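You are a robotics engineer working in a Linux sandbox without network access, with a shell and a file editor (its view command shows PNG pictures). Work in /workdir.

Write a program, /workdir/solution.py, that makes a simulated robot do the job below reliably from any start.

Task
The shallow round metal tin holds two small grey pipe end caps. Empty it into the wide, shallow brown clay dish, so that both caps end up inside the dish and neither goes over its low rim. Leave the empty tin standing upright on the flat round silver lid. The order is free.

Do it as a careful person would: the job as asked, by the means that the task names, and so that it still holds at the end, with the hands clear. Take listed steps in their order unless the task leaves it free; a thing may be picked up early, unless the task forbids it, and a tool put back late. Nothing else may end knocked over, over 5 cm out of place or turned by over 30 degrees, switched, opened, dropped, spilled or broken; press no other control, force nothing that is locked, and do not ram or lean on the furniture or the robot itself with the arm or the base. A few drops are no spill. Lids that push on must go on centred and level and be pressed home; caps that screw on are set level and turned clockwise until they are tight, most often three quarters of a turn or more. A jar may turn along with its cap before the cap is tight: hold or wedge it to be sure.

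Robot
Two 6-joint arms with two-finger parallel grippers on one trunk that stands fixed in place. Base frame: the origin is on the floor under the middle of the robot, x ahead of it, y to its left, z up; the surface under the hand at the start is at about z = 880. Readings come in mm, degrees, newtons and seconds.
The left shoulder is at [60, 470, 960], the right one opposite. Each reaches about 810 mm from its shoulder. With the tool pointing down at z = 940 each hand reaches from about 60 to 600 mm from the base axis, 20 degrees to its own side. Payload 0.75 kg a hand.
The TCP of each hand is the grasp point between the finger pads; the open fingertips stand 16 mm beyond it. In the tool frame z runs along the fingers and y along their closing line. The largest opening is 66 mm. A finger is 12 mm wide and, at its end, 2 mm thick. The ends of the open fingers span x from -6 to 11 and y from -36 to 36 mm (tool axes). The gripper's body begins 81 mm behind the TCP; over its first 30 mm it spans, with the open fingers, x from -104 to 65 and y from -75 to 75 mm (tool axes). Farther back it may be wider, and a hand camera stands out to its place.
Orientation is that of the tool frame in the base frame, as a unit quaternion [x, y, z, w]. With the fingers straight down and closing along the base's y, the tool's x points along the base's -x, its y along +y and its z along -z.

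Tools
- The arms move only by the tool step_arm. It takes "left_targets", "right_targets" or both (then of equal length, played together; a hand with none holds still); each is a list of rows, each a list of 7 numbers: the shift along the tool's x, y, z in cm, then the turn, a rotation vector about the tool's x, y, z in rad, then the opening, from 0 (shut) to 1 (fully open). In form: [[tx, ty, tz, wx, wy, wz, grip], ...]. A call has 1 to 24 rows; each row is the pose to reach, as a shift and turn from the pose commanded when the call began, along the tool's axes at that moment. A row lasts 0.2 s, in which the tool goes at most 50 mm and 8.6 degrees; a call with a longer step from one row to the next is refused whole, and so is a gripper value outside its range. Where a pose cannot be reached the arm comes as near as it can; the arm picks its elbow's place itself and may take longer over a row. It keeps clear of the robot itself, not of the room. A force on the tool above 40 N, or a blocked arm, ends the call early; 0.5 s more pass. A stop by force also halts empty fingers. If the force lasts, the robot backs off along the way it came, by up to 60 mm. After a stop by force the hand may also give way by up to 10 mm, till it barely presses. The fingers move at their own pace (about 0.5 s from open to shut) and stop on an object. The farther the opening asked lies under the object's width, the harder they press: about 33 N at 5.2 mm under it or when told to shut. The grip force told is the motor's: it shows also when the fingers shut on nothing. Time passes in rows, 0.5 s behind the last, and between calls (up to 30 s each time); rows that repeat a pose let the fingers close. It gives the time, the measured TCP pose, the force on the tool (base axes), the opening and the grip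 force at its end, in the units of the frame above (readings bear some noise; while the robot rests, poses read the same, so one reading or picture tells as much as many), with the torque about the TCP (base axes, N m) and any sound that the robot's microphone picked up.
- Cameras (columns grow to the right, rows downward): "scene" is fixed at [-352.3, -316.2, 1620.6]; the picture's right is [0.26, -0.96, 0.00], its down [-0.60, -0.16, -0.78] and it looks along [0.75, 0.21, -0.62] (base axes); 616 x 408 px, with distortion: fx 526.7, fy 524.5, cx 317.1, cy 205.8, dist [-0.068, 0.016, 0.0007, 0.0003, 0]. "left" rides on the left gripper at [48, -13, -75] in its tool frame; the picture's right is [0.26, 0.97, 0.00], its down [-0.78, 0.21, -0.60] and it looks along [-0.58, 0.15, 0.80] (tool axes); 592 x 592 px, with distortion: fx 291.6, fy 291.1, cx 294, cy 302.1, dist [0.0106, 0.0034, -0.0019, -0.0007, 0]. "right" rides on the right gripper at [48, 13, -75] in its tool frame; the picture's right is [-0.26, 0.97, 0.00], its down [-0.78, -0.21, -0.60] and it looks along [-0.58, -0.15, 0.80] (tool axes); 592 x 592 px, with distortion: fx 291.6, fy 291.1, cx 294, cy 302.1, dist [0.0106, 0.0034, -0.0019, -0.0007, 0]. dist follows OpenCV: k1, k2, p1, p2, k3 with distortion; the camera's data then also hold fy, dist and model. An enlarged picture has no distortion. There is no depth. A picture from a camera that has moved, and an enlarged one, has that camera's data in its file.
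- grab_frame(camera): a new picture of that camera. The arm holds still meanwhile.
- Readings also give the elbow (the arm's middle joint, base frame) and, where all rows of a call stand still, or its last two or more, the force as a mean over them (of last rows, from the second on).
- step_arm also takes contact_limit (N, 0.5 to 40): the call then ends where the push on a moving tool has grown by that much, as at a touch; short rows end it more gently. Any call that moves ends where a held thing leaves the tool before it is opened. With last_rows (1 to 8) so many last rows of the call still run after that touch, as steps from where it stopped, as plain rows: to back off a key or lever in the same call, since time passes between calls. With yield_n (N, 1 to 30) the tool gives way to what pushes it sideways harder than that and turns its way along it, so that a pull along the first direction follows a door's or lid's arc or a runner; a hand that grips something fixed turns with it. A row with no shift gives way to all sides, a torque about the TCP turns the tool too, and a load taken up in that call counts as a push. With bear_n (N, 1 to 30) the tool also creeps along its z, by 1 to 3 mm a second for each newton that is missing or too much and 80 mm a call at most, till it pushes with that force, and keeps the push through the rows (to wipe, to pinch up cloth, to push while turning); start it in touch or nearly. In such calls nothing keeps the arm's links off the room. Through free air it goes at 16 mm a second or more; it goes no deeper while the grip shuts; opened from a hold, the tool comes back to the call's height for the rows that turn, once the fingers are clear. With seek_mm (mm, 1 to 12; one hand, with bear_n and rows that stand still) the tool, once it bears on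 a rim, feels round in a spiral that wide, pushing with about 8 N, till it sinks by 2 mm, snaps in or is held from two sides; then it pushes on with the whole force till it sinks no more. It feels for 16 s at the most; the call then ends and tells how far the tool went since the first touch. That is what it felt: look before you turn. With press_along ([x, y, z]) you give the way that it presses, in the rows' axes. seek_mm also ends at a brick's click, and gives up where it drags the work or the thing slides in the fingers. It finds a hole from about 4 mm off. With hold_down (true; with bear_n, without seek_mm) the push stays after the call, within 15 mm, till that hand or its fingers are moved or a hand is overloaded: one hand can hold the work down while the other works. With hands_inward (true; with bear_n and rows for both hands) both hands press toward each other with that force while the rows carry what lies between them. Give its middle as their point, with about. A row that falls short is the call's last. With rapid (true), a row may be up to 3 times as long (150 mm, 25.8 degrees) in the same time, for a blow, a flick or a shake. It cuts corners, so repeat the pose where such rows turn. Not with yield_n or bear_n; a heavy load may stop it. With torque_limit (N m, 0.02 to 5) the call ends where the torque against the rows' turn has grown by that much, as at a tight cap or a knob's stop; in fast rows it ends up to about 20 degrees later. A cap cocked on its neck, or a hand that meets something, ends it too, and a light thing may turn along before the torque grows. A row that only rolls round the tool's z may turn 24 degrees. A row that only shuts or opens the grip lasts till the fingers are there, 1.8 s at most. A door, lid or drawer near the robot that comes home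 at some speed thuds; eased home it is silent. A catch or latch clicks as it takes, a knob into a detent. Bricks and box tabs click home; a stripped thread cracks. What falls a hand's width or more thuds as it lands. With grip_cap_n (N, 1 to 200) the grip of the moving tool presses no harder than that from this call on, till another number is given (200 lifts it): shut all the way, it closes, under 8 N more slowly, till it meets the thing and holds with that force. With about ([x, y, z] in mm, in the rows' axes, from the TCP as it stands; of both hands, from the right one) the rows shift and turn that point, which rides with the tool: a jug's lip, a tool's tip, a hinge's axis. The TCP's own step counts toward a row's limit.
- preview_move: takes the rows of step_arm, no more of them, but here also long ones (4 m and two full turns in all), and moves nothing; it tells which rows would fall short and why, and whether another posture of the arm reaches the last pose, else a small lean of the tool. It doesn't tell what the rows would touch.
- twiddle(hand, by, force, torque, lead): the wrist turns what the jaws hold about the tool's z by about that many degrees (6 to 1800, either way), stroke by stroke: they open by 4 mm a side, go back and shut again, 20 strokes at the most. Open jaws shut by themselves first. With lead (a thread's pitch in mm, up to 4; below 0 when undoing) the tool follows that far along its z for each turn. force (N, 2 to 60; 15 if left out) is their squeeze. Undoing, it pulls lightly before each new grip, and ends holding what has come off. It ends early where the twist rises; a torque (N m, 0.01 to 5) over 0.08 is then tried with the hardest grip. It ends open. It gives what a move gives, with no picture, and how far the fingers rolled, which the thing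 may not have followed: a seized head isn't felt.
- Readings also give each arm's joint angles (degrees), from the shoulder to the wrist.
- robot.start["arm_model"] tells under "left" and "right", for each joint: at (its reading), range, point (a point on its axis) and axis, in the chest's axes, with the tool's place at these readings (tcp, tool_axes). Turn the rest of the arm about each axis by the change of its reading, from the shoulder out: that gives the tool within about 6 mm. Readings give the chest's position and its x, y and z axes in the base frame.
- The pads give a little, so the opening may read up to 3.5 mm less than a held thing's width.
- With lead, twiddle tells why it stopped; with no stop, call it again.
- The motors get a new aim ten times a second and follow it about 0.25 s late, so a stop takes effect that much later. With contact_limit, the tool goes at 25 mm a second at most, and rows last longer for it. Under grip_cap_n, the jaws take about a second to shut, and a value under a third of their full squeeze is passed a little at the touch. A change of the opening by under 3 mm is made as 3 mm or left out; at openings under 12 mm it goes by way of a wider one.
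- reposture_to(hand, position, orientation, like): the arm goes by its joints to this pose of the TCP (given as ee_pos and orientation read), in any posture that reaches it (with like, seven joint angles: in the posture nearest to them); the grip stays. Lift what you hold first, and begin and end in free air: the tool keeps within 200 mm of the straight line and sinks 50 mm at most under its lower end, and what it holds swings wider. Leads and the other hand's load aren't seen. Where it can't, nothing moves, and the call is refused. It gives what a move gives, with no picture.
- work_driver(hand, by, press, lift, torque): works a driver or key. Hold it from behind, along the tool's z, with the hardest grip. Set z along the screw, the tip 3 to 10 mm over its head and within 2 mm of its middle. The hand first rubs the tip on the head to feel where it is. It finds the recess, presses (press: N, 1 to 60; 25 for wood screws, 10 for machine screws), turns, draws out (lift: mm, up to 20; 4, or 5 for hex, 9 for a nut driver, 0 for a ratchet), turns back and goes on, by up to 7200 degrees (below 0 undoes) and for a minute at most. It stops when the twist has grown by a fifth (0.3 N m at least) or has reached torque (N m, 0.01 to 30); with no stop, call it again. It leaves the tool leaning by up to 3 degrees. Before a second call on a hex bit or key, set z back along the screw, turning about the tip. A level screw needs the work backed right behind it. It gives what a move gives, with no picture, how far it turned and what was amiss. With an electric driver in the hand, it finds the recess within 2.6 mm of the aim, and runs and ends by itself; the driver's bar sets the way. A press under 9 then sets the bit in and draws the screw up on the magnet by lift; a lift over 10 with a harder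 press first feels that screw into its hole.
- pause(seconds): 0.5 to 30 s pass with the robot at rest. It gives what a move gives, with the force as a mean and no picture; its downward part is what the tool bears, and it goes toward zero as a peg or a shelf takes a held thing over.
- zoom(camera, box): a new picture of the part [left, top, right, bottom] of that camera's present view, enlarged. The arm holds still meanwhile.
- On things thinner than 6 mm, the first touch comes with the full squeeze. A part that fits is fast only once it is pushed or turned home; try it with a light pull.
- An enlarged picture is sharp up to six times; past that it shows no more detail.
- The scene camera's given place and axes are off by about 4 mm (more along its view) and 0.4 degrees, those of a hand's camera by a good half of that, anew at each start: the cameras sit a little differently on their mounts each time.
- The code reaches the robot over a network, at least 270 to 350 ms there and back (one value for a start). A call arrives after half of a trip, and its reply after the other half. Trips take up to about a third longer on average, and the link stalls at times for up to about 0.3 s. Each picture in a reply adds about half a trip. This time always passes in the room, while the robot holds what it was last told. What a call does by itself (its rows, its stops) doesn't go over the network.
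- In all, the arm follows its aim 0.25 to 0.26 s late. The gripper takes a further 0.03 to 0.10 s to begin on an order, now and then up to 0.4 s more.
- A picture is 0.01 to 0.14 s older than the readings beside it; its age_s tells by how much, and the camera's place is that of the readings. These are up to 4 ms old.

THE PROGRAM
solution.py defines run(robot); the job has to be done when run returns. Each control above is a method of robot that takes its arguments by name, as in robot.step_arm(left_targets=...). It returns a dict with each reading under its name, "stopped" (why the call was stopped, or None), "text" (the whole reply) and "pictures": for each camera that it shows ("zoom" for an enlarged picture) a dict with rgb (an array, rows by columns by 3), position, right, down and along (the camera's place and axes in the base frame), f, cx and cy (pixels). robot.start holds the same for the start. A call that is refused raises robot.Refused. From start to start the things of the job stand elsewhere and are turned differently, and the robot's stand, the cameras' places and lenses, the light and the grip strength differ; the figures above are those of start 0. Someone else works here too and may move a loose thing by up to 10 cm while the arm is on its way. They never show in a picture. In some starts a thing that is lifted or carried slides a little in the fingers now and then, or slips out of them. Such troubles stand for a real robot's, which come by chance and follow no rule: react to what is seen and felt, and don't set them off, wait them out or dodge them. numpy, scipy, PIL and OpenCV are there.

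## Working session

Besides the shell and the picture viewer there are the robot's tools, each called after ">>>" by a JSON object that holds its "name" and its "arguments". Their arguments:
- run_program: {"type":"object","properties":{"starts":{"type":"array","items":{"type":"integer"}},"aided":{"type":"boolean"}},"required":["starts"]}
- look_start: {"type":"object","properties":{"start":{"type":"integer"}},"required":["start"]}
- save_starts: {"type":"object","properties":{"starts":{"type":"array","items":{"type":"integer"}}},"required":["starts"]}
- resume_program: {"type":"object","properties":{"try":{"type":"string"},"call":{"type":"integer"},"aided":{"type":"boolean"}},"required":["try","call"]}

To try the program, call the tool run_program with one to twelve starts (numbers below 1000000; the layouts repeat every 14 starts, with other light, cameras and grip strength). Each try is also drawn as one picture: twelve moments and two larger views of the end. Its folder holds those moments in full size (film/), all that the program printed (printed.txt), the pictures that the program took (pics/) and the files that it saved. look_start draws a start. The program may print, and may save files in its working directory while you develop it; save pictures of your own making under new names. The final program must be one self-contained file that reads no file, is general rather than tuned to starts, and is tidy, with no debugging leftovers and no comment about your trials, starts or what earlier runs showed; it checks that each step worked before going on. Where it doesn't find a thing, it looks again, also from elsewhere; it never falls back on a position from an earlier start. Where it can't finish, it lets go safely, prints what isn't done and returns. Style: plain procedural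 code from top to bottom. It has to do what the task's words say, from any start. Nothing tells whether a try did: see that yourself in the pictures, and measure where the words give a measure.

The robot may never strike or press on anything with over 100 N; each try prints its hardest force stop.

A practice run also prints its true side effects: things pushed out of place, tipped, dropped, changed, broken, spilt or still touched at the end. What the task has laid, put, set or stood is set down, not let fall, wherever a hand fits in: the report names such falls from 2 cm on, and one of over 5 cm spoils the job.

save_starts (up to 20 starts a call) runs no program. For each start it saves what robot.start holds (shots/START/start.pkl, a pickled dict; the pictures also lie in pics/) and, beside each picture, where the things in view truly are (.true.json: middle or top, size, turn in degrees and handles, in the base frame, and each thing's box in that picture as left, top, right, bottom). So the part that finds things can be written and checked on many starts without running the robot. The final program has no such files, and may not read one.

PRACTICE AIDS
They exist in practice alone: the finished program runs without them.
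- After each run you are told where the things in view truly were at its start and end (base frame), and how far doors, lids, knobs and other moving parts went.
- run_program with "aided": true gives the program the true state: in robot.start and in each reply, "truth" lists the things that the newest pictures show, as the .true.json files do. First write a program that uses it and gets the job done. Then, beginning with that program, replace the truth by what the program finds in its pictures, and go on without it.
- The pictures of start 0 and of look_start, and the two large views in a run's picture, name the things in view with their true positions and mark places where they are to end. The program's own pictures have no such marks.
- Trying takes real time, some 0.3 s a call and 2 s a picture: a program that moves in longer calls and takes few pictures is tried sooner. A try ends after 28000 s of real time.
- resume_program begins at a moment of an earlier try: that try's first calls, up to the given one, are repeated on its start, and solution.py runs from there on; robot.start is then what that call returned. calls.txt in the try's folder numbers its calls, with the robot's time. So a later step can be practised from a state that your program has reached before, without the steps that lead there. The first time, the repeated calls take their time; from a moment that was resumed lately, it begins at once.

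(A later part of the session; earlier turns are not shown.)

```bash
cd /workdir && cat dev/main.py
```

```text
"""Tip the caps from the tin into the clay dish, then stand the tin on the lid (right arm).

All places are measured in one frame, that of a top view of the counter taken by the scene
camera. Matching the counter's grain in a hand picture to that view tells where the hand truly
is. Poses are 4 x 4 matrices, in mm; angles are in degrees.
"""
import cv2
import numpy as np
from numpy.linalg import inv, norm
from scipy.optimize import least_squares
from scipy.spatial.transform import Rotation

TOP = 880.0                                 # height of the counter
TIN_R, TIN_H, TIN_FLOOR = 46.0, 30.0, 4.0
DISH_R, DISH_H, DISH_FLOOR = 75.0, 37.0, 6.0
LID_R, LID_H = 39.6, 4.0
CAP_R, CAP_H = 10.5, 18.0
RIMS = {'dish': (DISH_R, DISH_H), 'tin': (TIN_R, TIN_H), 'lid': (LID_R, LID_H)}
SURE = {'dish': 0.3, 'tin': 0.5, 'lid': 0.45}   # the least likeness that counts as found
AREA = (180, -680), (760, 160)              # the counter within the right arm's reach
JOINTS = [0, 1, 3, 4, 5, 6]
EASY_ELBOW = 47                             # on a straighter arm, friction reads as a large force
FULL_OPENING = 66.0
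FINGERTIP = np.array([4.0, 0, 16])          # in the tool's frame
UP = np.array([0, 0, 1.0])
BEST_LEAN = 15                              # of the hand from upright, at the grip
POURING_LEAN = 8                            # with less, the hand keeps the tin's lip too high over the dish
GRIP_DEPTH = 22.0
GRIP_FORCE = 7.5                            # a gentle pinch, as the wall is thin
CARRY_FLOOR = TOP + DISH_H + 10


class Setback(Exception):
    """A step did not work out."""


# ---------------------------------------------------------------- geometry

def turn(axis, degrees):
    return Rotation.from_euler(axis, degrees, degrees=True).as_matrix()


def pose(R=np.eye(3), p=(0, 0, 0)):
    T = np.eye(4)
    T[:3, :3], T[:3, 3] = R, p
    return T


def nudge(v):
    return pose(Rotation.from_rotvec(v[3:], degrees=True).as_matrix(), v[:3])


def gap(A, B):
    """Shift and turn that lead from B to A."""
    return np.r_[A[:3, 3] - B[:3, 3], Rotation.from_matrix(A[:3, :3] @ B[:3, :3].T).as_rotvec(degrees=True)]


def place(T, points):
    return np.asarray(points, float) @ T[:3, :3].T + T[:3, 3]


def raised(T, height):
    return pose(p=(0, 0, height)) @ T


def circle(radius, z=0.0, n=72):
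    a = np.arange(n) * 2 * np.pi / n
    return np.c_[radius * np.cos(a), radius * np.sin(a), np.full(n, z)]


TIN_BODY = np.r_[circle(TIN_R), circle(TIN_R, -TIN_H)]


def grid(lo, hi, z, step=1.0):
    X, Y = np.meshgrid(np.arange(lo[0], hi[0], step), np.arange(lo[1], hi[1], step))
    return np.stack([X, Y, np.full_like(X, z, float)], -1).astype(float)


def tilt_of(T):
    return np.degrees(np.arccos(np.clip(T[2, 2], -1, 1)))


def hand_pose(point, heading, lean):
    """Fingers down, then leant so that they point along the heading, with the camera on top."""
    return pose(turn('z', heading) @ turn('y', -lean) @ np.diag([1.0, -1, -1]), point)


def grip_pose(lean):
    """The hand on the tin's wall, in the tin's frame (origin in the rim's middle, lip along x)."""
    T = hand_pose((0, 0, 0), 0, lean)
    T[:3, 3] = np.array([GRIP_DEPTH * lean / 50, 1 - TIN_R, -GRIP_DEPTH]) - T[:3, :3] @ FINGERTIP
    return T


def hand_gap(points, opening):
    """Distance from points in the tool frame to the fingers, rail, cameras and wrist."""
    x, y, z = np.moveaxis(points, -1, 0)
    along = [-78, -62, -52, -38, 16]
    finger = ((np.interp(z, along, [-16, -22, -22, -16, 0]), np.interp(z, along, [6, 5, 4, 3, 0]), -78),
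              (np.interp(z, along, [25, 32, 33, 24, 10]), np.interp(z, along, [26, 25, 25, 22, 2]), 16),
              (x, np.abs(y) - opening / 2, z))
    boxes = [((-20, -76, -103), (28, 76, -76)), ((23, 3, -97), (66, 23, -77)),
             ((-108, -24, -137), (-30, 24, -96)), ((-35, -35, -240), (35, 35, -100))]
    parts = [finger] + [(lo, hi, (x, y, z)) for lo, hi in boxes]
    return np.min([np.sqrt(sum(np.maximum(np.maximum(a - v, v - b), 0) ** 2 for a, b, v in zip(*part)))
                   for part in parts], 0)


# ---------------------------------------------------------------- the arm

def arm_of(start):
    model = start['arm_model']['right']
    chest = pose(np.array(start['chest axes']).T, start['chest position'])
    axes = np.array(model['axis'])[JOINTS] @ chest[:3, :3].T
    tool = pose(Rotation.from_matrix(np.array(model['tool_axes']).T).as_matrix(), model['tcp'])
    limits = np.array(model['range'], float)[JOINTS]
    limits[2, 0] = 28                       # the elbow never straightens
    limits[5] *= 0.95                       # and the wrist stays off its stops
    return {'at': np.array(model['at'])[JOINTS], 'range': limits,
            'point': place(chest, np.array(model['point'])[JOINTS]),
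            'axis': axes / norm(axes, axis=1)[:, None], 'tool': chest @ tool}


def chain(arm, q):
    """The tool's pose and each joint's point and axis at the angles q."""
    T, points, axes = np.eye(4), [], []
    turns = Rotation.from_rotvec(arm['axis'] * (q - arm['at'])[:, None], degrees=True).as_matrix()
    for R, point, axis in zip(turns, arm['point'], arm['axis']):
        points.append(place(T, point))
        axes.append(T[:3, :3] @ axis)
        T = T @ pose(R, point - R @ point)
    return T @ arm['tool'], np.array(points), np.array(axes)


def forward(arm, q):
    return chain(arm, q)[0]


def solve(arm, T, q, planar=False):
    """Joint angles near q for the pose T, and how far they miss it. Planar: the forearm does not roll."""
    lever = 60 if planar else 200
    for _ in range(50):
        now, points, axes = chain(arm, q)
        miss = gap(T, now) * np.r_[1, 1, 1, [np.radians(lever)] * 3]
        J = np.c_[np.cross(axes, now[:3, 3] - points), axes * lever].T
        J[:, 3] *= not planar
        step = np.degrees(np.linalg.solve(J.T @ J + 25 * np.eye(6), J.T @ miss))
        if np.abs(step).max() < 0.005:
            break
        q = np.clip(q + step * min(1, 10 / np.abs(step).max()), *arm['range'].T)
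    return q, norm(miss)


def read_pose(reply):
    return pose(Rotation.from_quat(reply['right_orientation']).as_matrix(), reply['right_ee_pos'])


def begin(robot):
    start = robot.start
    arm = arm_of(start)
    return {'robot': robot, 'arm': arm, 'reply': start, 'command': read_pose(start), 'opening': FULL_OPENING,
            'aim': arm['at'].copy(), 'way': np.zeros(6),
            'lag': np.array([[0, 1.3, 0.5, 0, 0, 0], [0, -0.4, -0.35, 0, 0, 0]]),
            'mount': inv(read_pose(start)) @ camera_of(start['pictures']['right'])['T'],
            'scene': camera_of(start['pictures']['scene']), 'sightings': [], 'errors': np.zeros(18),
            'world': np.eye(4), 'map': None, 'bare': None, 'low': None, 'masks': {},
            'blocked': [], 'at': {}, 'slope': np.eye(3), 'grip': None, 'held': None,
            'caps': None, 'lifted': False, 'set down': False, 'pours': 0}


def read_joints(S):
    return solve(S['arm'], read_pose(S['reply']), np.array(S['reply']['right_joint angles'])[JOINTS])[0]


def true_pose(S, q):
    return S['world'] @ forward(S['arm'], q + S['errors'][:6])


def here(S):
    return true_pose(S, read_joints(S))


def joints_for(S, T, q, planar=False):
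    q, miss = solve(S['arm'], inv(S['world']) @ T, q + S['errors'][:6], planar)
    return q - S['errors'][:6], miss


def bearing(S, point):
    """Direction from the shoulder to a point."""
    x, y = (np.asarray(point)[:2] - place(S['world'], S['arm']['point'][0])[:2])
    return np.degrees(np.arctan2(y, x))


def heading_of(S, T):
    """The hand's heading, counted so that the wrist never has to wind through its stop."""
    away = bearing(S, T[:3, 3])
    return away + (np.degrees(np.arctan2(T[0, 1], -T[1, 1])) - away + 320) % 360 - 320


def route(S, A, B, pivot=np.eye(4)):
    """Poses from A to B on which the pivot, a frame that rides with the tool, goes straight."""
    a, b = heading_of(S, A), heading_of(S, B)
    A, B = A @ pivot, B @ pivot
    first = turn('z', -a) @ A[:3, :3]
    swing = gap(pose(turn('z', -b) @ B[:3, :3]), pose(first))
    shift = B[:3, 3] - A[:3, 3]
    n = int(max(norm(shift) / 10, (abs(b - a) + norm(swing)) / 3)) + 1
    return [pose(turn('z', a + (b - a) * k) @ nudge(swing * k)[:3, :3] @ first, A[:3, 3] + shift * k) @ inv(pivot)
            for k in np.arange(1, n + 1) / n]


def plan(S, poses, planar=False):
    """Joint angles along the poses, or None if the arm cannot follow them."""
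    path = [S['aim']]
    for T in poses:
        q, miss = joints_for(S, T, path[-1], planar)
        if miss > (8 if planar else 3):
            return None
        path.append(q)


def within_reach(S, poses):
    """The poses, bent toward the shoulder so that the arm need not stretch on the way, or None if out of reach."""
    inward = turn('z', bearing(S, poses[-1][:3, 3])) @ [-1, 0, 0]
    elbow, best = 0, None
    for bow in (0, 30, 60, 100):
        bent = [pose(p=inward * bow * np.sin(np.pi * (k + 1) / len(poses))) @ T for k, T in enumerate(poses)]
        path = plan(S, bent)
        if path is not None and path[:, 2].min() > elbow + 2:
            elbow, best = path[:, 2].min(), bent
            if elbow > min(EASY_ELBOW, path[0, 2], path[-1, 2]) - 2:
                break
    return best


def send(S, commands, **limits):
    """Play the commanded poses, as rows relative to the pose commanded before."""
    for first in range(0, len(commands), 24):
        part = commands[first:first + 24]
        steps = [gap(inv(S['command']) @ T, np.eye(4)) for T in part]
        rows = [[*map(float, s[:3] / 10), *map(float, np.radians(s[3:])), S['opening'] / FULL_OPENING] for s in steps]
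        S['reply'] = S['robot'].step_arm(right_targets=rows, **limits)
        S['command'] = part[-1]
        if S['reply']['stopped']:
            S['command'], S['aim'] = read_pose(S['reply']), read_joints(S)
            raise Setback('the arm %s' % S['reply']['stopped'])
        if 'out of reach' in S['reply']['text']:
            S['command'], S['aim'] = read_pose(S['reply']), read_joints(S)
            S['reply'] = S['robot'].reposture_to(hand='right', position=S['reply']['right_ee_pos'],
                                                 orientation=S['reply']['right_orientation'],
                                                 like=S['reply']['right_joint angles'])
            raise Setback('the arm fell short')


def follow(S, poses, mm=25, degrees=7, planar=False, free=True):
    """Go through true poses at a pace per row. Each joint is led by the lag it has shown that way."""
    if S['held'] is not None and not holding(S):
        raise Setback('the tin is not in the fingers')
    path = poses and plan(S, poses, planar)
    if path is None:
        raise Setback('a place is out of reach')
    tools = [forward(S['arm'], q) for q in path]
    spans = [max(norm(g[:3]) / mm, norm(g[3:]) / degrees, 1e-6) for g in map(gap, tools[1:], tools[:-1])]
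    clock = np.r_[0, np.cumsum(spans)]
    commands = [S['command']]
    for t in np.linspace(0, clock[-1], int(clock[-1]) + 2)[1:]:
        q = np.array([np.interp(t, clock, column) for column in path.T])
        S['way'] = np.clip(S['way'] + (q - S['aim']) / 0.15, -1, 1)
        S['aim'] = q
        lag = (S['lag'][0] * (1 - S['way']) + S['lag'][1] * (1 + S['way'])) / 2
        T, last = forward(S['arm'], q - lag), commands[-1]
        g = gap(T, last)
        n = int(max(norm(g[:3]) / 48, norm(g[3:]) / 8.4)) + 1
        commands += [pose(nudge(g * k)[:3, :3] @ last[:3, :3], last[:3, 3] + g[:3] * k)
                     for k in np.arange(1, n + 1) / n]
    send(S, commands[1:] + commands[-1:])
    if free and abs(S['aim'][4]) > 12:
        left = np.clip(read_joints(S) - S['aim'], -1, 1)
        S['lag'] += 0.8 * left * np.array([1 - S['way'], 1 + S['way']]) / 2


def way_to(S, T):
    return within_reach(S, route(S, true_pose(S, S['aim']), T))


def travel(S, *goals, **how):
    """Go to the first of the goals that can be reached."""
    follow(S, next(filter(None, (way_to(S, T) for T in goals)), None), **how)


def unbend(S):
    """If the wrist is bent up, as for pouring, bring the fingers down again."""
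    if S['aim'][4] < 25:
        now = true_pose(S, S['aim'])
        high = raised(now, 40)
        ways = (route(S, now, high) + route(S, high, hand_pose(high[:3, 3], heading_of(S, now), lean))
                for lean in (0, -15, -30, -45))
        follow(S, next((way for way in ways if plan(S, way, True) is not None), None), planar=True)


def settle(S, T, within, tries=4, **how):
    """Go to T and correct until the hand is there."""
    travel(S, T, **how)
    for _ in range(tries):
        if norm(gap(T, here(S))[:3]) < within:
            return
        S['aim'] = read_joints(S)
        follow(S, [T])


def set_fingers(S, opening):
    S['opening'] = opening
    send(S, [S['command']] * 4, grip_cap_n=GRIP_FORCE)


def holding(S):
    return S['opening'] == 0 and S['reply']['right_opening'] > 1.2


def park_left(robot):
    """Move the idle left hand aside if it is in the right arm's way."""
    x, y, z = robot.start['left_ee_pos']
    if y < 330:
        tool = Rotation.from_quat(robot.start['left_orientation'])
        shift = tool.inv().apply([min(300 - x, 0), 400 - y, max(1150 - z, 0)])
        n = int(norm(shift) / 35) + 1
        robot.step_arm(left_targets=[[*map(float, shift / 10 * k / n), 0, 0, 0, 1] for k in range(1, n + 1)])


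# ---------------------------------------------------------------- pictures

def camera_of(picture):
    R = Rotation.from_matrix(np.array([picture['right'], picture['down'], picture['along']], float).T).as_matrix()
    rgb = np.asarray(picture['rgb'], np.float32)
    return {'T': pose(R, picture['position']), 'f': np.array([picture['f'], picture.get('fy', picture['f'])]),
            'c': np.array([picture['cx'], picture['cy']]), 'dist': picture.get('dist', np.zeros(5)),
            'rgb': rgb, 'open': np.ones(rgb.shape[:2], np.float32)}


def project(cam, points):
    P = place(inv(cam['T']), points)
    depth = np.where(P[..., 2] > 0.3 * norm(P, axis=-1), P[..., 2], np.nan)
    x, y = P[..., 0] / depth, P[..., 1] / depth
    k1, k2, p1, p2, k3 = cam['dist']
    r2 = x * x + y * y
    s = 1 + r2 * (k1 + r2 * (k2 + r2 * k3))
    return np.stack([x * s + 2 * p1 * x * y + p2 * (r2 + 2 * x * x),
                     y * s + p1 * (r2 + 2 * y * y) + 2 * p2 * x * y], -1) * cam['f'] + cam['c']


def rays(cam, shape, step=1):
    """Points 1 mm deep on the lines of sight of every step-th pixel, taking the lens as ideal."""
    pixels = grid((step / 2 - 0.5,) * 2, (shape[1] - 0.5, shape[0] - 0.5), 1, step)
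    pixels[..., :2] = (pixels[..., :2] - cam['c']) / cam['f']
    return pixels


def sample(image, pixels, border=cv2.BORDER_REPLICATE):
    pixels = np.nan_to_num(pixels, nan=-9).clip(-9, 9999).astype(np.float32)
    return cv2.remap(image, pixels, None, cv2.INTER_LINEAR, borderMode=border)


def view(cam, points):
< truncated lines 365-706 >
        mean, cov = best.mean(0), 0.7 * np.cov(best.T) + 0.3 * cov
    return anchor @ nudge(mean) @ offset, [score[0, 0] for score in scores]


def measure_grip(S, *also):
    """Update how the tin sits in the fingers. Gives the pictures; that of the scene also shows the given points."""
    hand, scene = look(S), scene_near(S, 55, tin_now(S)[:3, 3], *also)
    pinch = pose(p=(0, -TIN_R, -GRIP_DEPTH / 2))
    tin, scores = fit_tin([hand, scene], hand['tool'] @ S['grip'] @ pinch, inv(pinch), [1.5, 1.5, 3, 4, 8, 2.5])
    if scores[0] > 0.12:
        held = inv(hand['tool']) @ tin
        side = held[:3, :3].T @ [0, -1, 0]
        S['held'] = held @ pose(turn('z', np.degrees(np.arctan2(-side[0], side[1]))))
    return [hand, scene]


def hide_tin(cam, tin):
    """A picture without the pixels of the tin at that pose."""
    outline = project(cam, place(tin, np.r_[circle(TIN_R + 3), circle(TIN_R + 3, -TIN_H)]))
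    outline = outline[np.isfinite(outline).all(1)].astype(np.int32)
    free = cam['open'].copy()
    if len(outline):
        cv2.fillConvexPoly(free, cv2.convexHull(outline), 0)
    return dict(cam, open=free)


def survey(S):
    """Map the counter with the scene camera and get a first idea of where the things are."""
    cam = scene_view(S, grid(*AREA, TOP, 15))
    G = grid(*AREA, TOP)
    S['map'] = G, np.zeros(G.shape[:2], np.float32)
    S['bare'], S['low'] = np.zeros((2, *G.shape[:2]), np.uint8)
    note_bare(S, cam)
    hand = look(S, S['robot'].start['pictures']['right'])
    for name in RIMS:
        find(S, [cam, hand] if hand['located'] else [cam], name)


# ---------------------------------------------------------------- the steps of the job

def stance(S, candidates, opening, above):
    """Of the candidates (hand pose, bonus, label), the roomiest that can be reached from that shift above it."""
    others, tall = clutter(S)
    low = [others + (0, 0, h) for h in (10, 30, 50)]
    if 'dish' in S['at']:
        low += [S['at']['dish'] + circle(DISH_R + 2 - d / 2, -d) for d in (0, 10, 20)]
    high = [[points + (0, 0, h) for h in range(80, 241, 40)] for points in (others, tall)]
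    obstacles = [np.concatenate(layers) for layers in (low, *high)]

    def merit(candidate):
        T, bonus, _ = candidate
        room = [-2 * np.log(np.exp(-hand_gap(place(inv(T), P), opening) / 2).sum() + 1e-9) for P in obstacles]
        counter = hand_gap(place(inv(T), grid(T[:2, 3] - 240, T[:2, 3] + 240, TOP - 5, 8)), opening).min()
        failures = sum(norm(gap(T, other)) < 30 for other in S['blocked'])
        return (np.interp(room[0], [-15, 2, 16], [-45, 2, 16]) + 0.2 * min(room[1], 30) + 2 * min(room[2], 15)
                + np.interp(counter, [0, 12], [-60, 0]) - 25 * failures + bonus)

    for T, _, label in sorted(candidates, key=merit, reverse=True):
        way = way_to(S, pose(p=above) @ T)
        if way and plan(S, way + route(S, way[-1], raised(T, -8))) is not None:
            return T, label
    raise Setback('there is no way to reach it')


def look_down(S, point, swing=-50):
    """Look down on a point between the open fingers. swing: the best heading, counted from the arm's."""
    sight = FINGERTIP - S['mount'][:3, 3]
    candidates = []
    for turned in np.arange(-100, -19, 10):
        R = hand_pose((0, 0, 0), bearing(S, point) + turned, 37)[:3, :3]
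        for back in (0, 40, 80, 140):
            shift = R @ sight * 145 / (R @ sight)[2] - R @ FINGERTIP - turn('z', bearing(S, point)) @ [back, 0, 0]
            candidates.append((pose(R, np.r_[point[:2], TOP] + shift), -0.04 * abs(turned - swing) - 0.1 * back, None))
    S['opening'] = FULL_OPENING
    travel(S, stance(S, candidates, FULL_OPENING, 0 * UP)[0])
    return look(S)


def draw_back(S, y):
    """Hold the hand high over the counter's near edge, where it hides little, and look from there."""
    now = true_pose(S, S['aim'])
    S['opening'] = FULL_OPENING
    travel(S, pose(now[:3, :3], (min(now[0, 3], 300), y, max(now[2, 3], TOP + 200))), mm=35)
    return look(S)


def seek(S, name):
    """Find a thing with the empty hand, from one side after another. Gives the hand's picture of it."""
    vantages = [(0, 0, -50), (-50, 80, -40), (0, 0, -90), (-50, -50, -70), (-50, 170, -40)]
    for attempt, (dx, dy, swing) in enumerate(vantages):
        near = S['at'].get(name, S['at'].get('tin', np.r_[np.mean(AREA, 0), TOP]))
        hand = look_down(S, near + (dx, dy, 0), swing)
        if hand['located'] and name == 'tin' and S['lifted']:
            if find_fallen_tin(S, [hand, scene_near(S, 100, near)]):
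                return hand
        elif hand['located'] and find(S, [hand], name) is not None:
            return hand
        if attempt == 1:
            hand = draw_back(S, near[1] + 60)
            find(S, [scene_view(S, grid(*AREA, TOP, 15)), hand], name, 400)
    raise Setback('the %s was not found' % name)


def grip_at(S, swing, lean):
    """A candidate for the grip. It is the better for keeping the inner finger away from the caps."""
    middle = S['at']['tin']
    T = pose(S['slope'] @ turn('z', bearing(S, middle) + swing), middle) @ grip_pose(lean)
    room = hand_gap(place(inv(T), middle + S['caps']), 18).min(initial=99) - CAP_R
    return T, np.interp(room, [-8, 0, 7], [-36, -16, 0]) - 0.5 * abs(BEST_LEAN - lean) - 0.03 * abs(swing + 60), lean


def grip_tin(S):
    """Pinch the tin's wall and lift it."""
    for _ in range(5):
        grips = [grip_at(S, swing, lean) for swing in range(-140, -14, 5) for lean in (BEST_LEAN, 26, 38, 0)]
        up = S['slope'][:, 2]
        T, lean = stance(S, grips, 18, 75 * up)
        for height, opening, pace, limit in ((70, 50, 25, 8), (27, 18, 12, 4)):
            S['opening'], last = opening, S['at']['tin']
            settle(S, pose(p=height * up) @ T, limit - 1.5, mm=pace)
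            moved = find(S, [look(S)], 'tin')
            if moved is None or moved > limit:
                break
            T = pose(p=S['at']['tin'] - last) @ T
        else:
            travel(S, T, mm=6, free=False)
            if here(S)[2, 3] < T[2, 3] + 6:
                settle(S, T, 2.5, tries=1)
            if here(S)[2, 3] < T[2, 3] + 3.5:
                set_fingers(S, 0)
                if holding(S) and S['reply']['right_opening'] < 12:
                    S['grip'] = S['held'] = inv(grip_pose(lean))
                    S['lifted'], S['set down'] = True, False
                    travel(S, raised(T, 40), mm=10)
                    return
                set_fingers(S, 24)
            S['blocked'].append(T)
        travel(S, pose(p=70 * up) @ T, raised(here(S), 30), mm=12)
        if moved is None:
            seek(S, 'tin')
    raise Setback('the tin could not be gripped')


def tin_now(S):
    return true_pose(S, S['aim']) @ S['held']


def carry_route(S, tin, floor=CARRY_FLOOR):
    """Hand poses that bring the held tin to a pose with its lowest point no lower than floor, or None."""
    poses = route(S, true_pose(S, S['aim']), tin @ inv(S['held']), S['held'])
    return within_reach(S, [raised(T, max(0, floor - place(T @ S['held'], TIN_BODY)[:, 2].min())) for T in poses])


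def carry(S, *goals, floor=CARRY_FLOOR, **how):
    """Bring the held tin to the first of the goals that can be reached."""
    follow(S, next(filter(None, (carry_route(S, tin, floor) for tin in goals)), None), **how)


def pouring_pose(S, tilt):
    """The tin's pose with its lip low over the dish's middle and the hand in line with the arm."""
    dish, hand = S['at']['dish'], inv(S['held'])
    heading = bearing(S, dish) - 180
    for _ in range(4):
        R = turn('z', heading) @ turn('y', tilt)
        lip = np.r_[dish[:2], TOP + DISH_FLOOR + 28] + turn('z', heading) @ [-6, -12, 0]
        tin = pose(R, lip - R @ [TIN_R, 0, 0])
        T = tin @ hand
        heading += bearing(S, T[:3, 3]) - 180 - heading_of(S, T)
    around = np.r_[dish + circle(DISH_R + 2), grid(dish[:2] - 260, dish[:2] + 260, TOP + 5, 8).reshape(-1, 3)]
    while True:
        P = place(tin, TIN_BODY)
        under = TOP + np.interp(norm(P[:, :2] - dish[:2], axis=1), [45, 65], [DISH_FLOOR + 25, DISH_H + 8])
        if (P[:, 2] > under).all() and hand_gap(place(inv(tin @ hand), around), 4).min() > 10:
            return tin
        tin = raised(tin, 1.5)


def tip(S, first, last, degrees):
    """Tilt the tin over the dish, as far toward the last angle as the arm can follow. Gives the angle reached."""
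    tilts = np.linspace(first, last, int(abs(last - first) / 4) + 2)
    poses = [pouring_pose(S, tilt) @ inv(S['held']) for tilt in tilts]
    while len(poses) > 1 and plan(S, poses, True) is None:
        poses.pop()
    follow(S, poses, mm=20, degrees=degrees, planar=True)
    return tilts[len(poses) - 1]


def check(S, name):
    """With the tin in hand, see the grip and a thing afresh. Gives how far the thing has moved."""
    moved = find(S, measure_grip(S, S['at'][name]), name)
    return find(S, [scene_near(S, 170, S['at'][name])], name) if moved is None else moved


def pour(S, least_lean):
    """Tip the held tin over the dish and bring it back."""
    check(S, 'dish')
    carry(S, tin_now(S), mm=10)
    for _ in range(4):
        carry(S, *[pouring_pose(S, tilt) for tilt in (25, 35, 45, 55, 65)])
        tilt = tilt_of(tin_now(S))
        moved = check(S, 'dish')
        if moved is None:
            raise Setback('the dish is not where it was')
        if 180 - tilt_of(S['held']) < least_lean:
            raise Setback('the tin has turned in the fingers')
        if moved < 10:
            break
    else:
        raise Setback('the dish does not stay in one place')
    S['pours'] += 1
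    halfway = tip(S, tilt_of(tin_now(S)), 85, 6)
    steepest = tip(S, halfway, 120 if S['pours'] == 1 else 126, 2.5)
    S['reply'] = S['robot'].pause(seconds=1)
    tip(S, steepest, tilt + 5, 7)
    unbend(S)
    carry(S, tin_now(S), mm=10)
    measure_grip(S)


def standing_pose(S, point):
    """The held tin's pose standing on a point, turned so that the hand has room."""
    away = bearing(S, point)
    tins = [(pose(turn('z', away + swing), point + (0, 0, TIN_H)), swing) for swing in range(-130, -29, 5)]
    return stance(S, [(tin @ inv(S['held']), -0.03 * abs(swing + 40), tin) for tin, swing in tins], 34, 25 * UP)[1]


def set_down(S, tin):
    """Bring the tin over a pose, lower it level until it bears, let go and lift the hand off."""
    inward = turn('z', bearing(S, tin[:3, 3])) @ [-1, 0, 0]
    carry(S, *[pose(p=inward * back) @ raised(tin, 50) for back in (0, 15, 30)])
    carry(S, raised(tin, 25), floor=TOP, mm=10)
    measure_grip(S)
    T = tin @ inv(S['held'])
    settle(S, raised(T, 13), 2, mm=6)
    start = here(S)[2, 3]
    for depth in np.arange(4, 30, 3):
        follow(S, [raised(T, 13 - depth)], free=False)
        if depth - (start - here(S)[2, 3]) > 3:
            break
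    bottom = here(S)
    for ease in (1, 3, 5, 7):               # a fingertip that rests on the tin's floor would drag it when opening
        follow(S, [raised(bottom, ease)], free=False)
        if here(S)[2, 3] > bottom[2, 3] + 1.2:
            break
    S['set down'] = True
    let_go(S)


def let_go(S):
    if S['held'] is not None:
        S['at']['tin'], S['slope'] = np.r_[tin_now(S)[:2, 3], TOP + TIN_H + 2], np.eye(3)
    set_fingers(S, max(S['opening'], 26))
    S['held'], S['aim'] = None, read_joints(S)
    lift = np.clip(TOP + 110 - here(S)[2, 3], 5, 80)
    travel(S, *[raised(here(S), lift * k) for k in (1, 0.7, 0.5, 0.3, 0)], mm=10)


def stand_on_lid(S):
    """See the lid past the tin, then set the tin down there."""
    for offset in ((-75, -20, 70), (-95, 0, 85)) * 2:
        tin = standing_pose(S, S['at']['lid'])
        carry(S, *[tin @ pose(turn('y', tilt), offset) for tilt in (0, -10, 10)])
        moved = check(S, 'lid')
        if moved is not None and moved < 10:
            break
    set_down(S, standing_pose(S, S['at']['lid']))


def free_spot(S):
    """The nearest place in easy reach where the tin can stand on bare counter, away from the dish."""
    G = S['map'][0]
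    free = S['bare'] * (norm(G[..., :2] - S['at']['dish'][:2], axis=-1) > DISH_R)
    room = cv2.distanceTransform(np.pad(free, 1), cv2.DIST_L2, 5)[1:-1, 1:-1]
    reach = norm(G[..., :2] - S['arm']['point'][0, :2], axis=-1)
    merit = np.minimum(room, TIN_R + 15) - 0.02 * norm(G - tin_now(S)[:3, 3], axis=-1) - 20 * ramp(reach, 550, 600)
    return G[np.unravel_index(merit.argmax(), merit.shape)]


def recover(S):
    """Get the hand empty and free. A held tin is stood on the lid or else on the counter."""
    if not holding(S) and S['held'] is not None:
        S['at']['tin'], S['slope'], S['held'] = np.r_[tin_now(S)[:2, 3], TOP + TIN_H + 2], np.eye(3), None
    unbend(S)
    for spot in (lambda: S['at']['lid'], lambda: free_spot(S)):
        try:
            if S['held'] is not None and holding(S):
                carry(S, tin_now(S), mm=10)
                set_down(S, standing_pose(S, spot()))
        except Setback as trouble:
            print('Setback:', trouble)
    if S['opening'] == 0 or here(S)[2, 3] < TOP + 90:
        let_go(S)


def take_stock(S):
    """Look at everything. Gives how many caps the dish lacks, whether the tin is empty, whether it is on the lid."""
    hand = seek(S, 'tin')
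    S['caps'] = caps_in_tin(S, hand)
    lid_seen = find(S, [hand], 'lid') is not None
    if 'lid' not in S['at']:
        seek(S, 'lid')
    if not S['lifted']:
        if find(S, [hand], 'dish') is None:
            seek(S, 'dish')
        return 2, False, False
    caps = caps_in_dish(S, seek(S, 'dish'))
    empty = caps >= 2 or S['pours'] > 0 and len(S['caps']) == 0
    if empty and caps < 2:
        caps = max(caps, caps_in_dish(S, look_down(S, S['at']['dish'] - (25, 0, 0), -85)))
    lid_seen = find(S, [scene_near(S, 130, S['at']['lid'])], 'lid') is not None or lid_seen
    on_lid = not lid_seen and norm(S['at']['tin'][:2] - S['at']['lid'][:2]) < 12 and tilt_of(tin_pose(S)) < 5
    return max(2 - caps, 0), empty, on_lid


def run(robot):
    S = begin(robot)
    missing, on_lid = 2, False
    park_left(robot)
    survey(S)
    for rounds_left in range(7, -1, -1):
        try:
            recover(S)
            if not S['lifted']:
                draw_back(S, S['at'].get('tin', np.mean(AREA, 0))[1] - 30)
            missing, empty, on_lid = take_stock(S)
            to_pour = not empty and S['pours'] < 4
            if not rounds_left or (on_lid and S['set down'] and not to_pour):
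                draw_back(S, S['at']['dish'][1] + 100)
                break
            grip_tin(S)
            if to_pour:
                pour(S, POURING_LEAN if rounds_left > 3 else 0)
            stand_on_lid(S)
        except (Setback, robot.Refused) as trouble:
            print('Setback:', trouble)
    if missing:
        print('Not done: %d of the caps are not in the dish.' % missing)
    if not on_lid:
        print('Not done: the tin does not stand on the lid.')
```

```bash
cd /workdir && sed -n 360,710p dev/main.py
```

```text
    pixels = np.nan_to_num(pixels, nan=-9).clip(-9, 9999).astype(np.float32)
    return cv2.remap(image, pixels, None, cv2.INTER_LINEAR, borderMode=border)


def view(cam, points):
    """The colours that a camera shows at a grid of points, and which of them it can see."""
    pixels = project(cam, points)
    return sample(cam['rgb'], pixels), sample(cam['open'], pixels, cv2.BORDER_CONSTANT) > 0.99


def blur(image, sigma):
    return cv2.GaussianBlur(np.asarray(image, np.float32), (0, 0), sigma)


def disc(width):
    return cv2.getStructuringElement(cv2.MORPH_ELLIPSE, (width, width))


def grain(cam, points):
    rgb, seen = view(cam, points)
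    grey = np.log(rgb.mean(2) + 10)
    return (blur(grey, 0.8) - blur(grey, 4)) * seen, seen


def edges(rgb, sigma=0.8):
    """Edge directions as doubled angles, of length near 1 on a clear edge."""
    logs = blur(np.log(rgb + 10), sigma)
    slope = cv2.Sobel(logs, -1, 1, 0) + 1j * cv2.Sobel(logs, -1, 0, 1)
    doubled = (slope * slope).sum(2)
    energy = blur((np.abs(slope) ** 2).sum(2), sigma) + 0.05
    return blur(np.dstack([doubled.real, doubled.imag]), sigma) / energy[..., None]


def scene_view(S, points, times=3):
    """An enlarged view that shows these points, joined from as many pictures as that takes."""
    scene = S['scene']
    rows, columns = scene['open'].shape
    cam = dict(scene, f=scene['f'] * times, c=scene['c'] * times, dist=np.zeros(5))
    cam['rgb'] = np.zeros((rows * times, columns * times, 3), np.float32)
    cam['open'] = np.zeros((rows * times, columns * times), np.float32)
    wanted = project(scene, points).reshape(-1, 2)
    wanted = wanted[((wanted > 3) & (wanted < (columns - 4, rows - 4))).all(1)]
    size = np.array([columns, rows]) / times
    sight = place(cam['T'], rays(cam, cam['open'].shape) * 1000)
    while len(wanted):
        band = wanted[wanted[:, 1] < wanted[:, 1].min() + size[1] - 10]
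        spare = np.maximum(size - np.ptp(band, axis=0), 10)
        corner = np.clip(band.min(0) - spare / 2, 0, (columns - 1, rows - 1) - size)
        box = [int(v) for v in (*corner, *(corner + size))]
        rgb, seen = view(camera_of(S['robot'].zoom(camera='scene', box=box)['pictures']['zoom']), sight)
        cam['rgb'][seen], cam['open'][seen] = rgb[seen], 1
        wanted = wanted[~((wanted >= corner) & (wanted <= corner + size - 2)).all(1)]
    return cam


def scene_near(S, reach, *points):
    return scene_view(S, np.array([point + circle(radius) for point in points for radius in (reach / 2, reach)]))


# ---------------------------------------------------------------- where the hand truly is

def grain_matches(S, cam, reach, half=11):
    """Pairs of counter points: where the picture puts a patch of grain, and where the map has it."""
    G, known = S['map']
    texture, seen = grain(cam, G)
    stride = int(np.clip(np.sqrt(seen.sum()) / 24, 5, 16))
    pairs = []
    for i in range(half, G.shape[0] - half, stride):
        for j in range(half, G.shape[1] - half, stride):
            patch = np.s_[i - half:i + half + 1, j - half:j + half + 1]
            if not seen[patch].all() or np.median(np.abs(texture[patch])) < 0.02:
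                continue
            top, left = max(0, i - half - reach), max(0, j - half - reach)
            fit = cv2.matchTemplate(known[top:i + half + reach + 1, left:j + half + reach + 1],
                                    texture[patch], cv2.TM_CCOEFF_NORMED)
            a, b = np.unravel_index(fit.argmax(), fit.shape)
            if fit[a, b] > 0.5 and 0 < a < fit.shape[0] - 1 and 0 < b < fit.shape[1] - 1:
                fine = [(u - w) / (2 * (u - 2 * v + w) - 1e-9)
                        for u, v, w in (fit[a, b - 1:b + 2], fit[a - 1:a + 2, b])]
                pairs.append((G[i, j], G[top + a + half, left + b + half] + [*fine, 0]))
    return np.array(pairs).reshape(-1, 2, 3)


def locate(S, cam, doubt):
    """The camera's true pose from the counter's grain, or None. doubt: how far off it may be, in mm."""
    for reach, tolerance in ((doubt, 3.0), (8, 1.5), (4, 1.0)):
        pairs = grain_matches(S, cam, reach)
        if len(pairs) < 12:
            return None
        warp, good = cv2.findHomography(pairs[:, 0, :2].copy(), pairs[:, 1, :2].copy(), cv2.RANSAC, tolerance)
        if warp is None or good.sum() < 12:
            return None
        pairs = pairs[good.ravel() > 0]
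        pixels = project(cam, pairs[:, 0])

        def misses(v):
            off = project(dict(cam, T=cam['T'] @ nudge(v)), pairs[:, 1]) - pixels
            return np.r_[np.nan_to_num(off, nan=99).ravel(), v / [30, 30, 30, 6, 6, 6]]

        best = least_squares(misses, np.zeros(6), loss='soft_l1')
        cam = dict(cam, T=cam['T'] @ nudge(best.x))
    spread = 0.4 * np.sqrt(np.diag(inv(best.jac.T @ best.jac)))
    return cam['T'] if spread[:3].max() < 0.8 else None


def eye(S):
    return S['mount'] @ nudge(S['errors'][12:])


def calibrate(S, q, camera):
    """Fit the errors of the joints, the map and the camera's mount to all sightings so far."""
    S['sightings'].append((q, camera))
    usual = np.r_[1, 1, 1, 3, 3, 3, 12, 12, 4, 0.5, 0.5, 0.5, 1.5, 1.5, 4, 0.3, 0.3, 0.3]
    middle = pose(p=(*np.mean(AREA, 0), TOP))

    def misses(e):
        world, mount = middle @ nudge(e[6:12]) @ inv(middle), S['mount'] @ nudge(e[12:])
        offs = [gap(world @ forward(S['arm'], q + e[:6]) @ mount, T) / [0.7, 0.7, 0.7, 0.2, 0.2, 0.2]
                for q, T in S['sightings']]
        return np.r_[np.ravel(offs), e / usual]

    if S['held'] is None:
        S['errors'] = least_squares(misses, S['errors'], loss='soft_l1', f_scale=2, max_nfev=8).x
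    S['world'] = camera @ inv(forward(S['arm'], q + S['errors'][:6]) @ eye(S))


def past_fingers(S, cam):
    """Which pixels of a hand picture the fingers leave free."""
    opening = round(S['reply']['right_opening'] / 2) * 2
    if opening not in S['masks']:
        sight = rays(cam, cam['open'].shape, 4)
        gaps = [hand_gap(place(S['mount'], sight * depth), opening) for depth in np.arange(16, 115, 2.5)]
        free = (np.min(gaps, 0) > 1.2).astype(np.float32)
        S['masks'][opening] = cv2.resize(free, cam['open'].shape[::-1])
    return S['masks'][opening]


def look(S, picture=None):
    """A hand picture with its true pose. 'located' tells whether the counter confirmed that pose."""
    cam = camera_of(picture or S['robot'].grab_frame(camera='right')['pictures']['right'])
    q = solve(S['arm'], cam['T'] @ inv(S['mount']), read_joints(S))[0]
    cam.update(T=true_pose(S, q) @ eye(S), open=past_fingers(S, cam))
    found = locate(S, cam, 20 if len(S['sightings']) > 1 else 45)
    if found is not None:
        calibrate(S, q, found)
        cam['T'] = found
        if S['held'] is None:
            note_bare(S, cam)
    return dict(cam, located=found is not None, tool=cam['T'] @ inv(eye(S)))


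# ---------------------------------------------------------------- finding things

def busyness(image, weight, sigma):
    """The contrast in the direction that has least: high on specks and small things, low on a long edge."""
    dy, dx = np.gradient(image) * np.asarray(weight, np.float32)
    a, b, c = blur(dx * dx, sigma), blur(dy * dy, sigma), blur(dx * dy, sigma)
    return np.sqrt(np.maximum((a + b) / 2 - np.hypot((a - b) / 2, c), 0))


def grainy(cam, points):
    """Where a camera shows the speckled counter."""
    rgb, seen = view(cam, points)
    grey = np.log(rgb.mean(2) + 10)
    least = busyness(blur(grey, 0.8) - blur(grey, 2.1), 1, 2)
    least *= np.interp(blur(rgb.mean(2), 3), [160, 210, 245], [1, 1.8, 5])     # glare washes it out
    usual = max(np.percentile(least[seen], 80), 0.025) if seen.any() else 1
    return (cv2.medianBlur((least > 0.42 * usual).astype(np.uint8), 9) > 0) & seen


def clay(rgb):
    r, g, b = np.moveaxis(blur(rgb, 1.0) + 5, -1, 0)
    return (r > 1.25 * g) & (r > 1.45 * b) & (g > 0.95 * b)


def ramp(value, none, full):
    return np.clip((value - none) / (full - none), 0, 1)


def spread_over(image, kernel):
    return cv2.filter2D(np.asarray(image, np.float32), -1, kernel, borderType=cv2.BORDER_CONSTANT)


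def mean_over(image, seen, kernel):
    return spread_over(image * seen, kernel) / np.maximum(spread_over(seen, kernel), 0.05 * kernel.sum())


def likeness(cam, name, plane, reach):
    """Places on a plane, and how much each looks like the middle of the thing's rim."""
    radius = RIMS[name][0]
    edge = int(radius) + 12
    G = place(plane, grid((-reach - edge,) * 2, (reach + edge,) * 2, 0))
    y, x = np.mgrid[-edge:edge + 1, -edge:edge + 1]
    r, doubled = np.hypot(x, y), 2 * np.arctan2(y, x)
    rim = np.exp(-0.5 * ((r - radius) / (2.5 if name == 'dish' else 1.0)) ** 2)
    inside, around = 1.0 * (r < radius - 4), 1.0 * (np.abs(r - radius - 7) < 4)
    rgb, seen = view(cam, G)
    field, orange = edges(rgb) * seen[..., None], clay(rgb)
    score = spread_over(field[..., 0], rim * np.cos(doubled)) + spread_over(field[..., 1], rim * np.sin(doubled))
    shown = spread_over(seen, rim) / rim.sum()
    score /= rim.sum() * np.maximum(shown, 0.5)
    if name == 'dish':
        score *= ramp(mean_over(orange, seen, inside), 0.2, 0.55) * ramp(mean_over(orange, seen, around), 0.6, 0.25)
    else:
        counter = grainy(cam, G)
        grey, warmth = blur(np.log(rgb.mean(2) + 10), 1.5), blur(np.log((rgb[..., 0] + 10) / (rgb[..., 2] + 10)), 1.5)
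        if counter.any():
            grey, warmth = grey - np.median(grey[counter]), warmth - np.median(warmth[counter])
        bright, speckled = mean_over(grey, seen, inside), mean_over(counter, seen, inside)
        shading = np.sqrt(np.abs(mean_over(grey ** 2, seen, inside) - bright ** 2))
        free = mean_over(counter | orange, seen, around)
        score *= ramp(free, -0.2, 0.6)
        if name == 'tin':
            score *= ramp(speckled, 0.7, 0.4) * ramp(shading, 0.05, 0.12)
            score *= ramp(bright, -0.9, -0.55) * ramp(bright, 0.5, 0.2)
        else:
            score = (score + 0.3 * ramp(free, 0.6, 1) * ramp(shown, 0.3, 0.6)) * ramp(bright, -0.3, 0)
            score *= ramp(speckled, 0.3, 0.1) * ramp(shading, 0.24, 0.12)
        score *= ramp(mean_over(warmth > 0.12, seen, inside), 0.35, 0.1)
    return G[edge:-edge, edge:-edge], score[edge:-edge, edge:-edge]


def peak(G, score):
    best = np.unravel_index(score.argmax(), score.shape)
    weight = np.maximum(score - 0.85 * score[best], 1e-9) * (norm(G - G[best], axis=-1) < 5)
    return (G * weight[..., None]).sum((0, 1)) / weight.sum(), score[best]


def tin_pose(S):
    return pose(S['slope'], S['at']['tin']) if S['held'] is None else here(S) @ S['held']


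def find(S, cams, name, reach=130):
    """Update a thing's place from fresh pictures. Gives how far it has moved, or None if it is not seen."""
    last = S['at'].get(name)
    if last is None:
        last, reach = np.r_[np.mean(AREA, 0), TOP + RIMS[name][1]], int(np.ptp(AREA, axis=0).max() / 2)
    if name != 'tin' and 'tin' in S['at']:
        cams = [hide_tin(cam, tin_pose(S)) for cam in cams]
    views = [likeness(cam, name, pose(S['slope'] if name == 'tin' else np.eye(3), last), reach) for cam in cams]
    G, score = views[0][0], np.max([score for _, score in views], 0)
    score *= ((G[..., :2] > AREA[0]) & (G[..., :2] < AREA[1])).all(-1)
    score *= 1 + ramp(norm(G - last, axis=-1), 10, 5) * (name in S['at'])      # a glimpse will do at the known place
    middle, sure = peak(G, score)
    if sure < SURE[name]:
        return None
    S['at'][name] = middle
    return norm(middle - last)


def find_fallen_tin(S, cams):
    """Find the tin level or leaning, and fit its whole pose. The hand's picture comes first."""
    best = 0, None
    for tilt, ways in ((0, 1), (12, 8), (24, 12), (36, 16)):
        for way in np.arange(ways) * 360 / ways:
            height = 3 + TIN_R * np.sin(np.radians(tilt)) + TIN_H * np.cos(np.radians(tilt))
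            plane = pose(turn('zyz', [-way, tilt, way]), np.r_[S['at']['tin'][:2], TOP + height])
            views = [likeness(cam, 'tin', plane, 110) for cam in cams]
            middle, sure = peak(views[0][0], sum(blur(score, 1.5) for _, score in views))
            if sure > best[0]:
                best = sure, pose(plane[:3, :3], middle)
        if best[0] > 0.3:
            lifts = [raised(best[1], h) for h in (0, 13, 26)]       # what was found may be a raised tin's floor
            tin, scores = max((fit_tin(cams, T, np.eye(4), [3, 3, 4, 5, 5, 0.01]) for T in lifts),
                              key=lambda fit: sum(fit[1]))
            if scores[0] > (0.35 if tilt == 36 else 0.7) and place(tin, TIN_BODY)[:, 2].min() > TOP - 8:
                S['at']['tin'], S['slope'] = tin[:3, 3], tin[:3, :3] if tilt_of(tin) > 5 else np.eye(3)
                return True
    return False


def caps_in_dish(S, hand):
    dish = S['at']['dish']
    G = grid(dish[:2] - DISH_R - 25, dish[:2] + DISH_R + 25, TOP + DISH_FLOOR + CAP_H / 2)
    rgb, seen = view(hide_tin(hand, tin_pose(S)), G)
    r = norm(G[..., :2] - dish[:2], axis=-1)
    inside, outside = seen & (r < DISH_R - 7), seen & (r > DISH_R + 12)
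    if not (inside.any() and outside.any()):
        return 0
    red, green, blue = np.moveaxis(blur(rgb, 0.7) + 2, -1, 0)
    tint = red - blue * np.median((red / blue)[outside])
    grey = inside & (tint < 0.08 * np.median(tint[inside])) & (green < 1.1 * np.median(red[inside]))
    score, count = spread_over(grey, disc(17) / disc(17).sum()), 0
    while score.max() > 0.8:
        score, count = score * (norm(G - peak(G, score)[0], axis=-1) > 1.7 * CAP_R), count + 1
    return count


def caps_in_tin(S, hand):
    """The tops of the caps that are seen in the tin, counted from the middle of its rim."""
    flat = grid((-50, -50), (51, 51), TIN_FLOOR + CAP_H / 2 - TIN_H)
    rgb, seen = view(hand, place(tin_pose(S), flat))
    inside = seen & (norm(flat[..., :2], axis=-1) < TIN_R - 7)
    score, tops = busyness(blur(np.log(rgb.mean(2) + 10), 0.7), inside, 7), []
    while score.max() > 0.026 and len(tops) < 2:
        middle = peak(flat, score)[0]
        score = score * (norm(flat - middle, axis=-1) > 1.7 * CAP_R)
        tops.append(S['slope'] @ (middle + CAP_H / 2 * UP))
    return np.reshape(tops, (-1, 3))


def note_bare(S, cam):
    """Add the bare counter that a picture shows to the map. Nothing tall stands where the camera sees over it."""
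    G, known = S['map']
    speckled = grainy(cam, G)
    new = speckled & (known == 0)
    known[new] = grain(cam, G)[0][new]
    bare = cv2.erode(cv2.morphologyEx(speckled.astype(np.uint8), cv2.MORPH_CLOSE, disc(5)), disc(9))
    S['bare'] |= bare
    x, y, z = cam['T'][:3, 3] - G[0, 0]
    for height in range(0, int(min(z, 130)), 20):
        S['low'] |= cv2.warpAffine(bare, cv2.getRotationMatrix2D((x, y), 0, 1 - height / z), bare.shape[::-1])


def clutter(S):
    """Counter points covered by other things than those of the job, and those covered by large, tall ones."""
    G = S['map'][0]
    _, labels, stats, _ = cv2.connectedComponentsWithStats(cv2.morphologyEx(S['bare'], cv2.MORPH_OPEN, disc(11)))
    free = (labels > 0) & (stats[labels, cv2.CC_STAT_AREA] > 4000)
    counter = cv2.morphologyEx(free.astype(np.uint8), cv2.MORPH_OPEN, disc(51))
    if counter.any():
        cv2.fillConvexPoly(counter, cv2.convexHull(cv2.findNonZero(counter)), 1)
    covered = counter * ~free
    for name, middle in S['at'].items():
        covered *= norm(G[..., :2] - middle[:2], axis=-1) > RIMS[name][0] + 20
    return [G[::6, ::6][cv2.morphologyEx(mask, cv2.MORPH_OPEN, disc(width))[::6, ::6] > 0]
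            for mask, width in ((covered, 23), (covered * (S['low'] == 0), 45))]


def fit_tin(cams, anchor, offset, spread):
    """Fit the tin's rim and floor. The tin is at anchor @ change @ offset; spread is the change's likely size."""
    random = np.random.default_rng(0)
    rings = place(offset, [circle(TIN_R), circle(TIN_R - 1, TIN_FLOOR - TIN_H)]).reshape(-1, 3)
    fields = [edges(cam['rgb']) * (cv2.erode(cam['open'], np.ones((9, 9))) > 0.99)[..., None] for cam in cams]
    mean, cov = np.zeros(6), np.diag(np.square(spread))
    for count, soft in [(4000, 4), (2000, 3), (1000, 2.5)] + [(400, 2)] * 4 + [(300, 1.5)] * 8:
        V = np.vstack([mean, random.multivariate_normal(mean, cov, count)])
        P = place(anchor, rings @ Rotation.from_rotvec(-V[:, 3:], degrees=True).as_matrix() + V[:, None, :3])
        scores = []
        for cam, field in zip(cams, fields):
            pixels = np.nan_to_num(project(cam, P), nan=-9).reshape(2 * len(V), -1, 2)
            along = np.roll(pixels, -1, 1) - np.roll(pixels, 1, 1)
            doubled = 2 * np.arctan2(along[..., 0], -along[..., 1])
            found = sample(blur(field, soft), pixels, cv2.BORDER_CONSTANT)
            scores.append((found[..., 0] * np.cos(doubled) + found[..., 1] * np.sin(doubled)).mean(1).reshape(-1, 2))
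        total = scores[0] @ [1.5, 1] + sum(score[:, 0] for score in scores[1:])
        best = V[np.argsort(0.01 * ((V / spread) ** 2).sum(1) - total)[:25]]
        mean, cov = best.mean(0), 0.7 * np.cov(best.T) + 0.3 * cov
    return anchor @ nudge(mean) @ offset, [score[0, 0] for score in scores]
```

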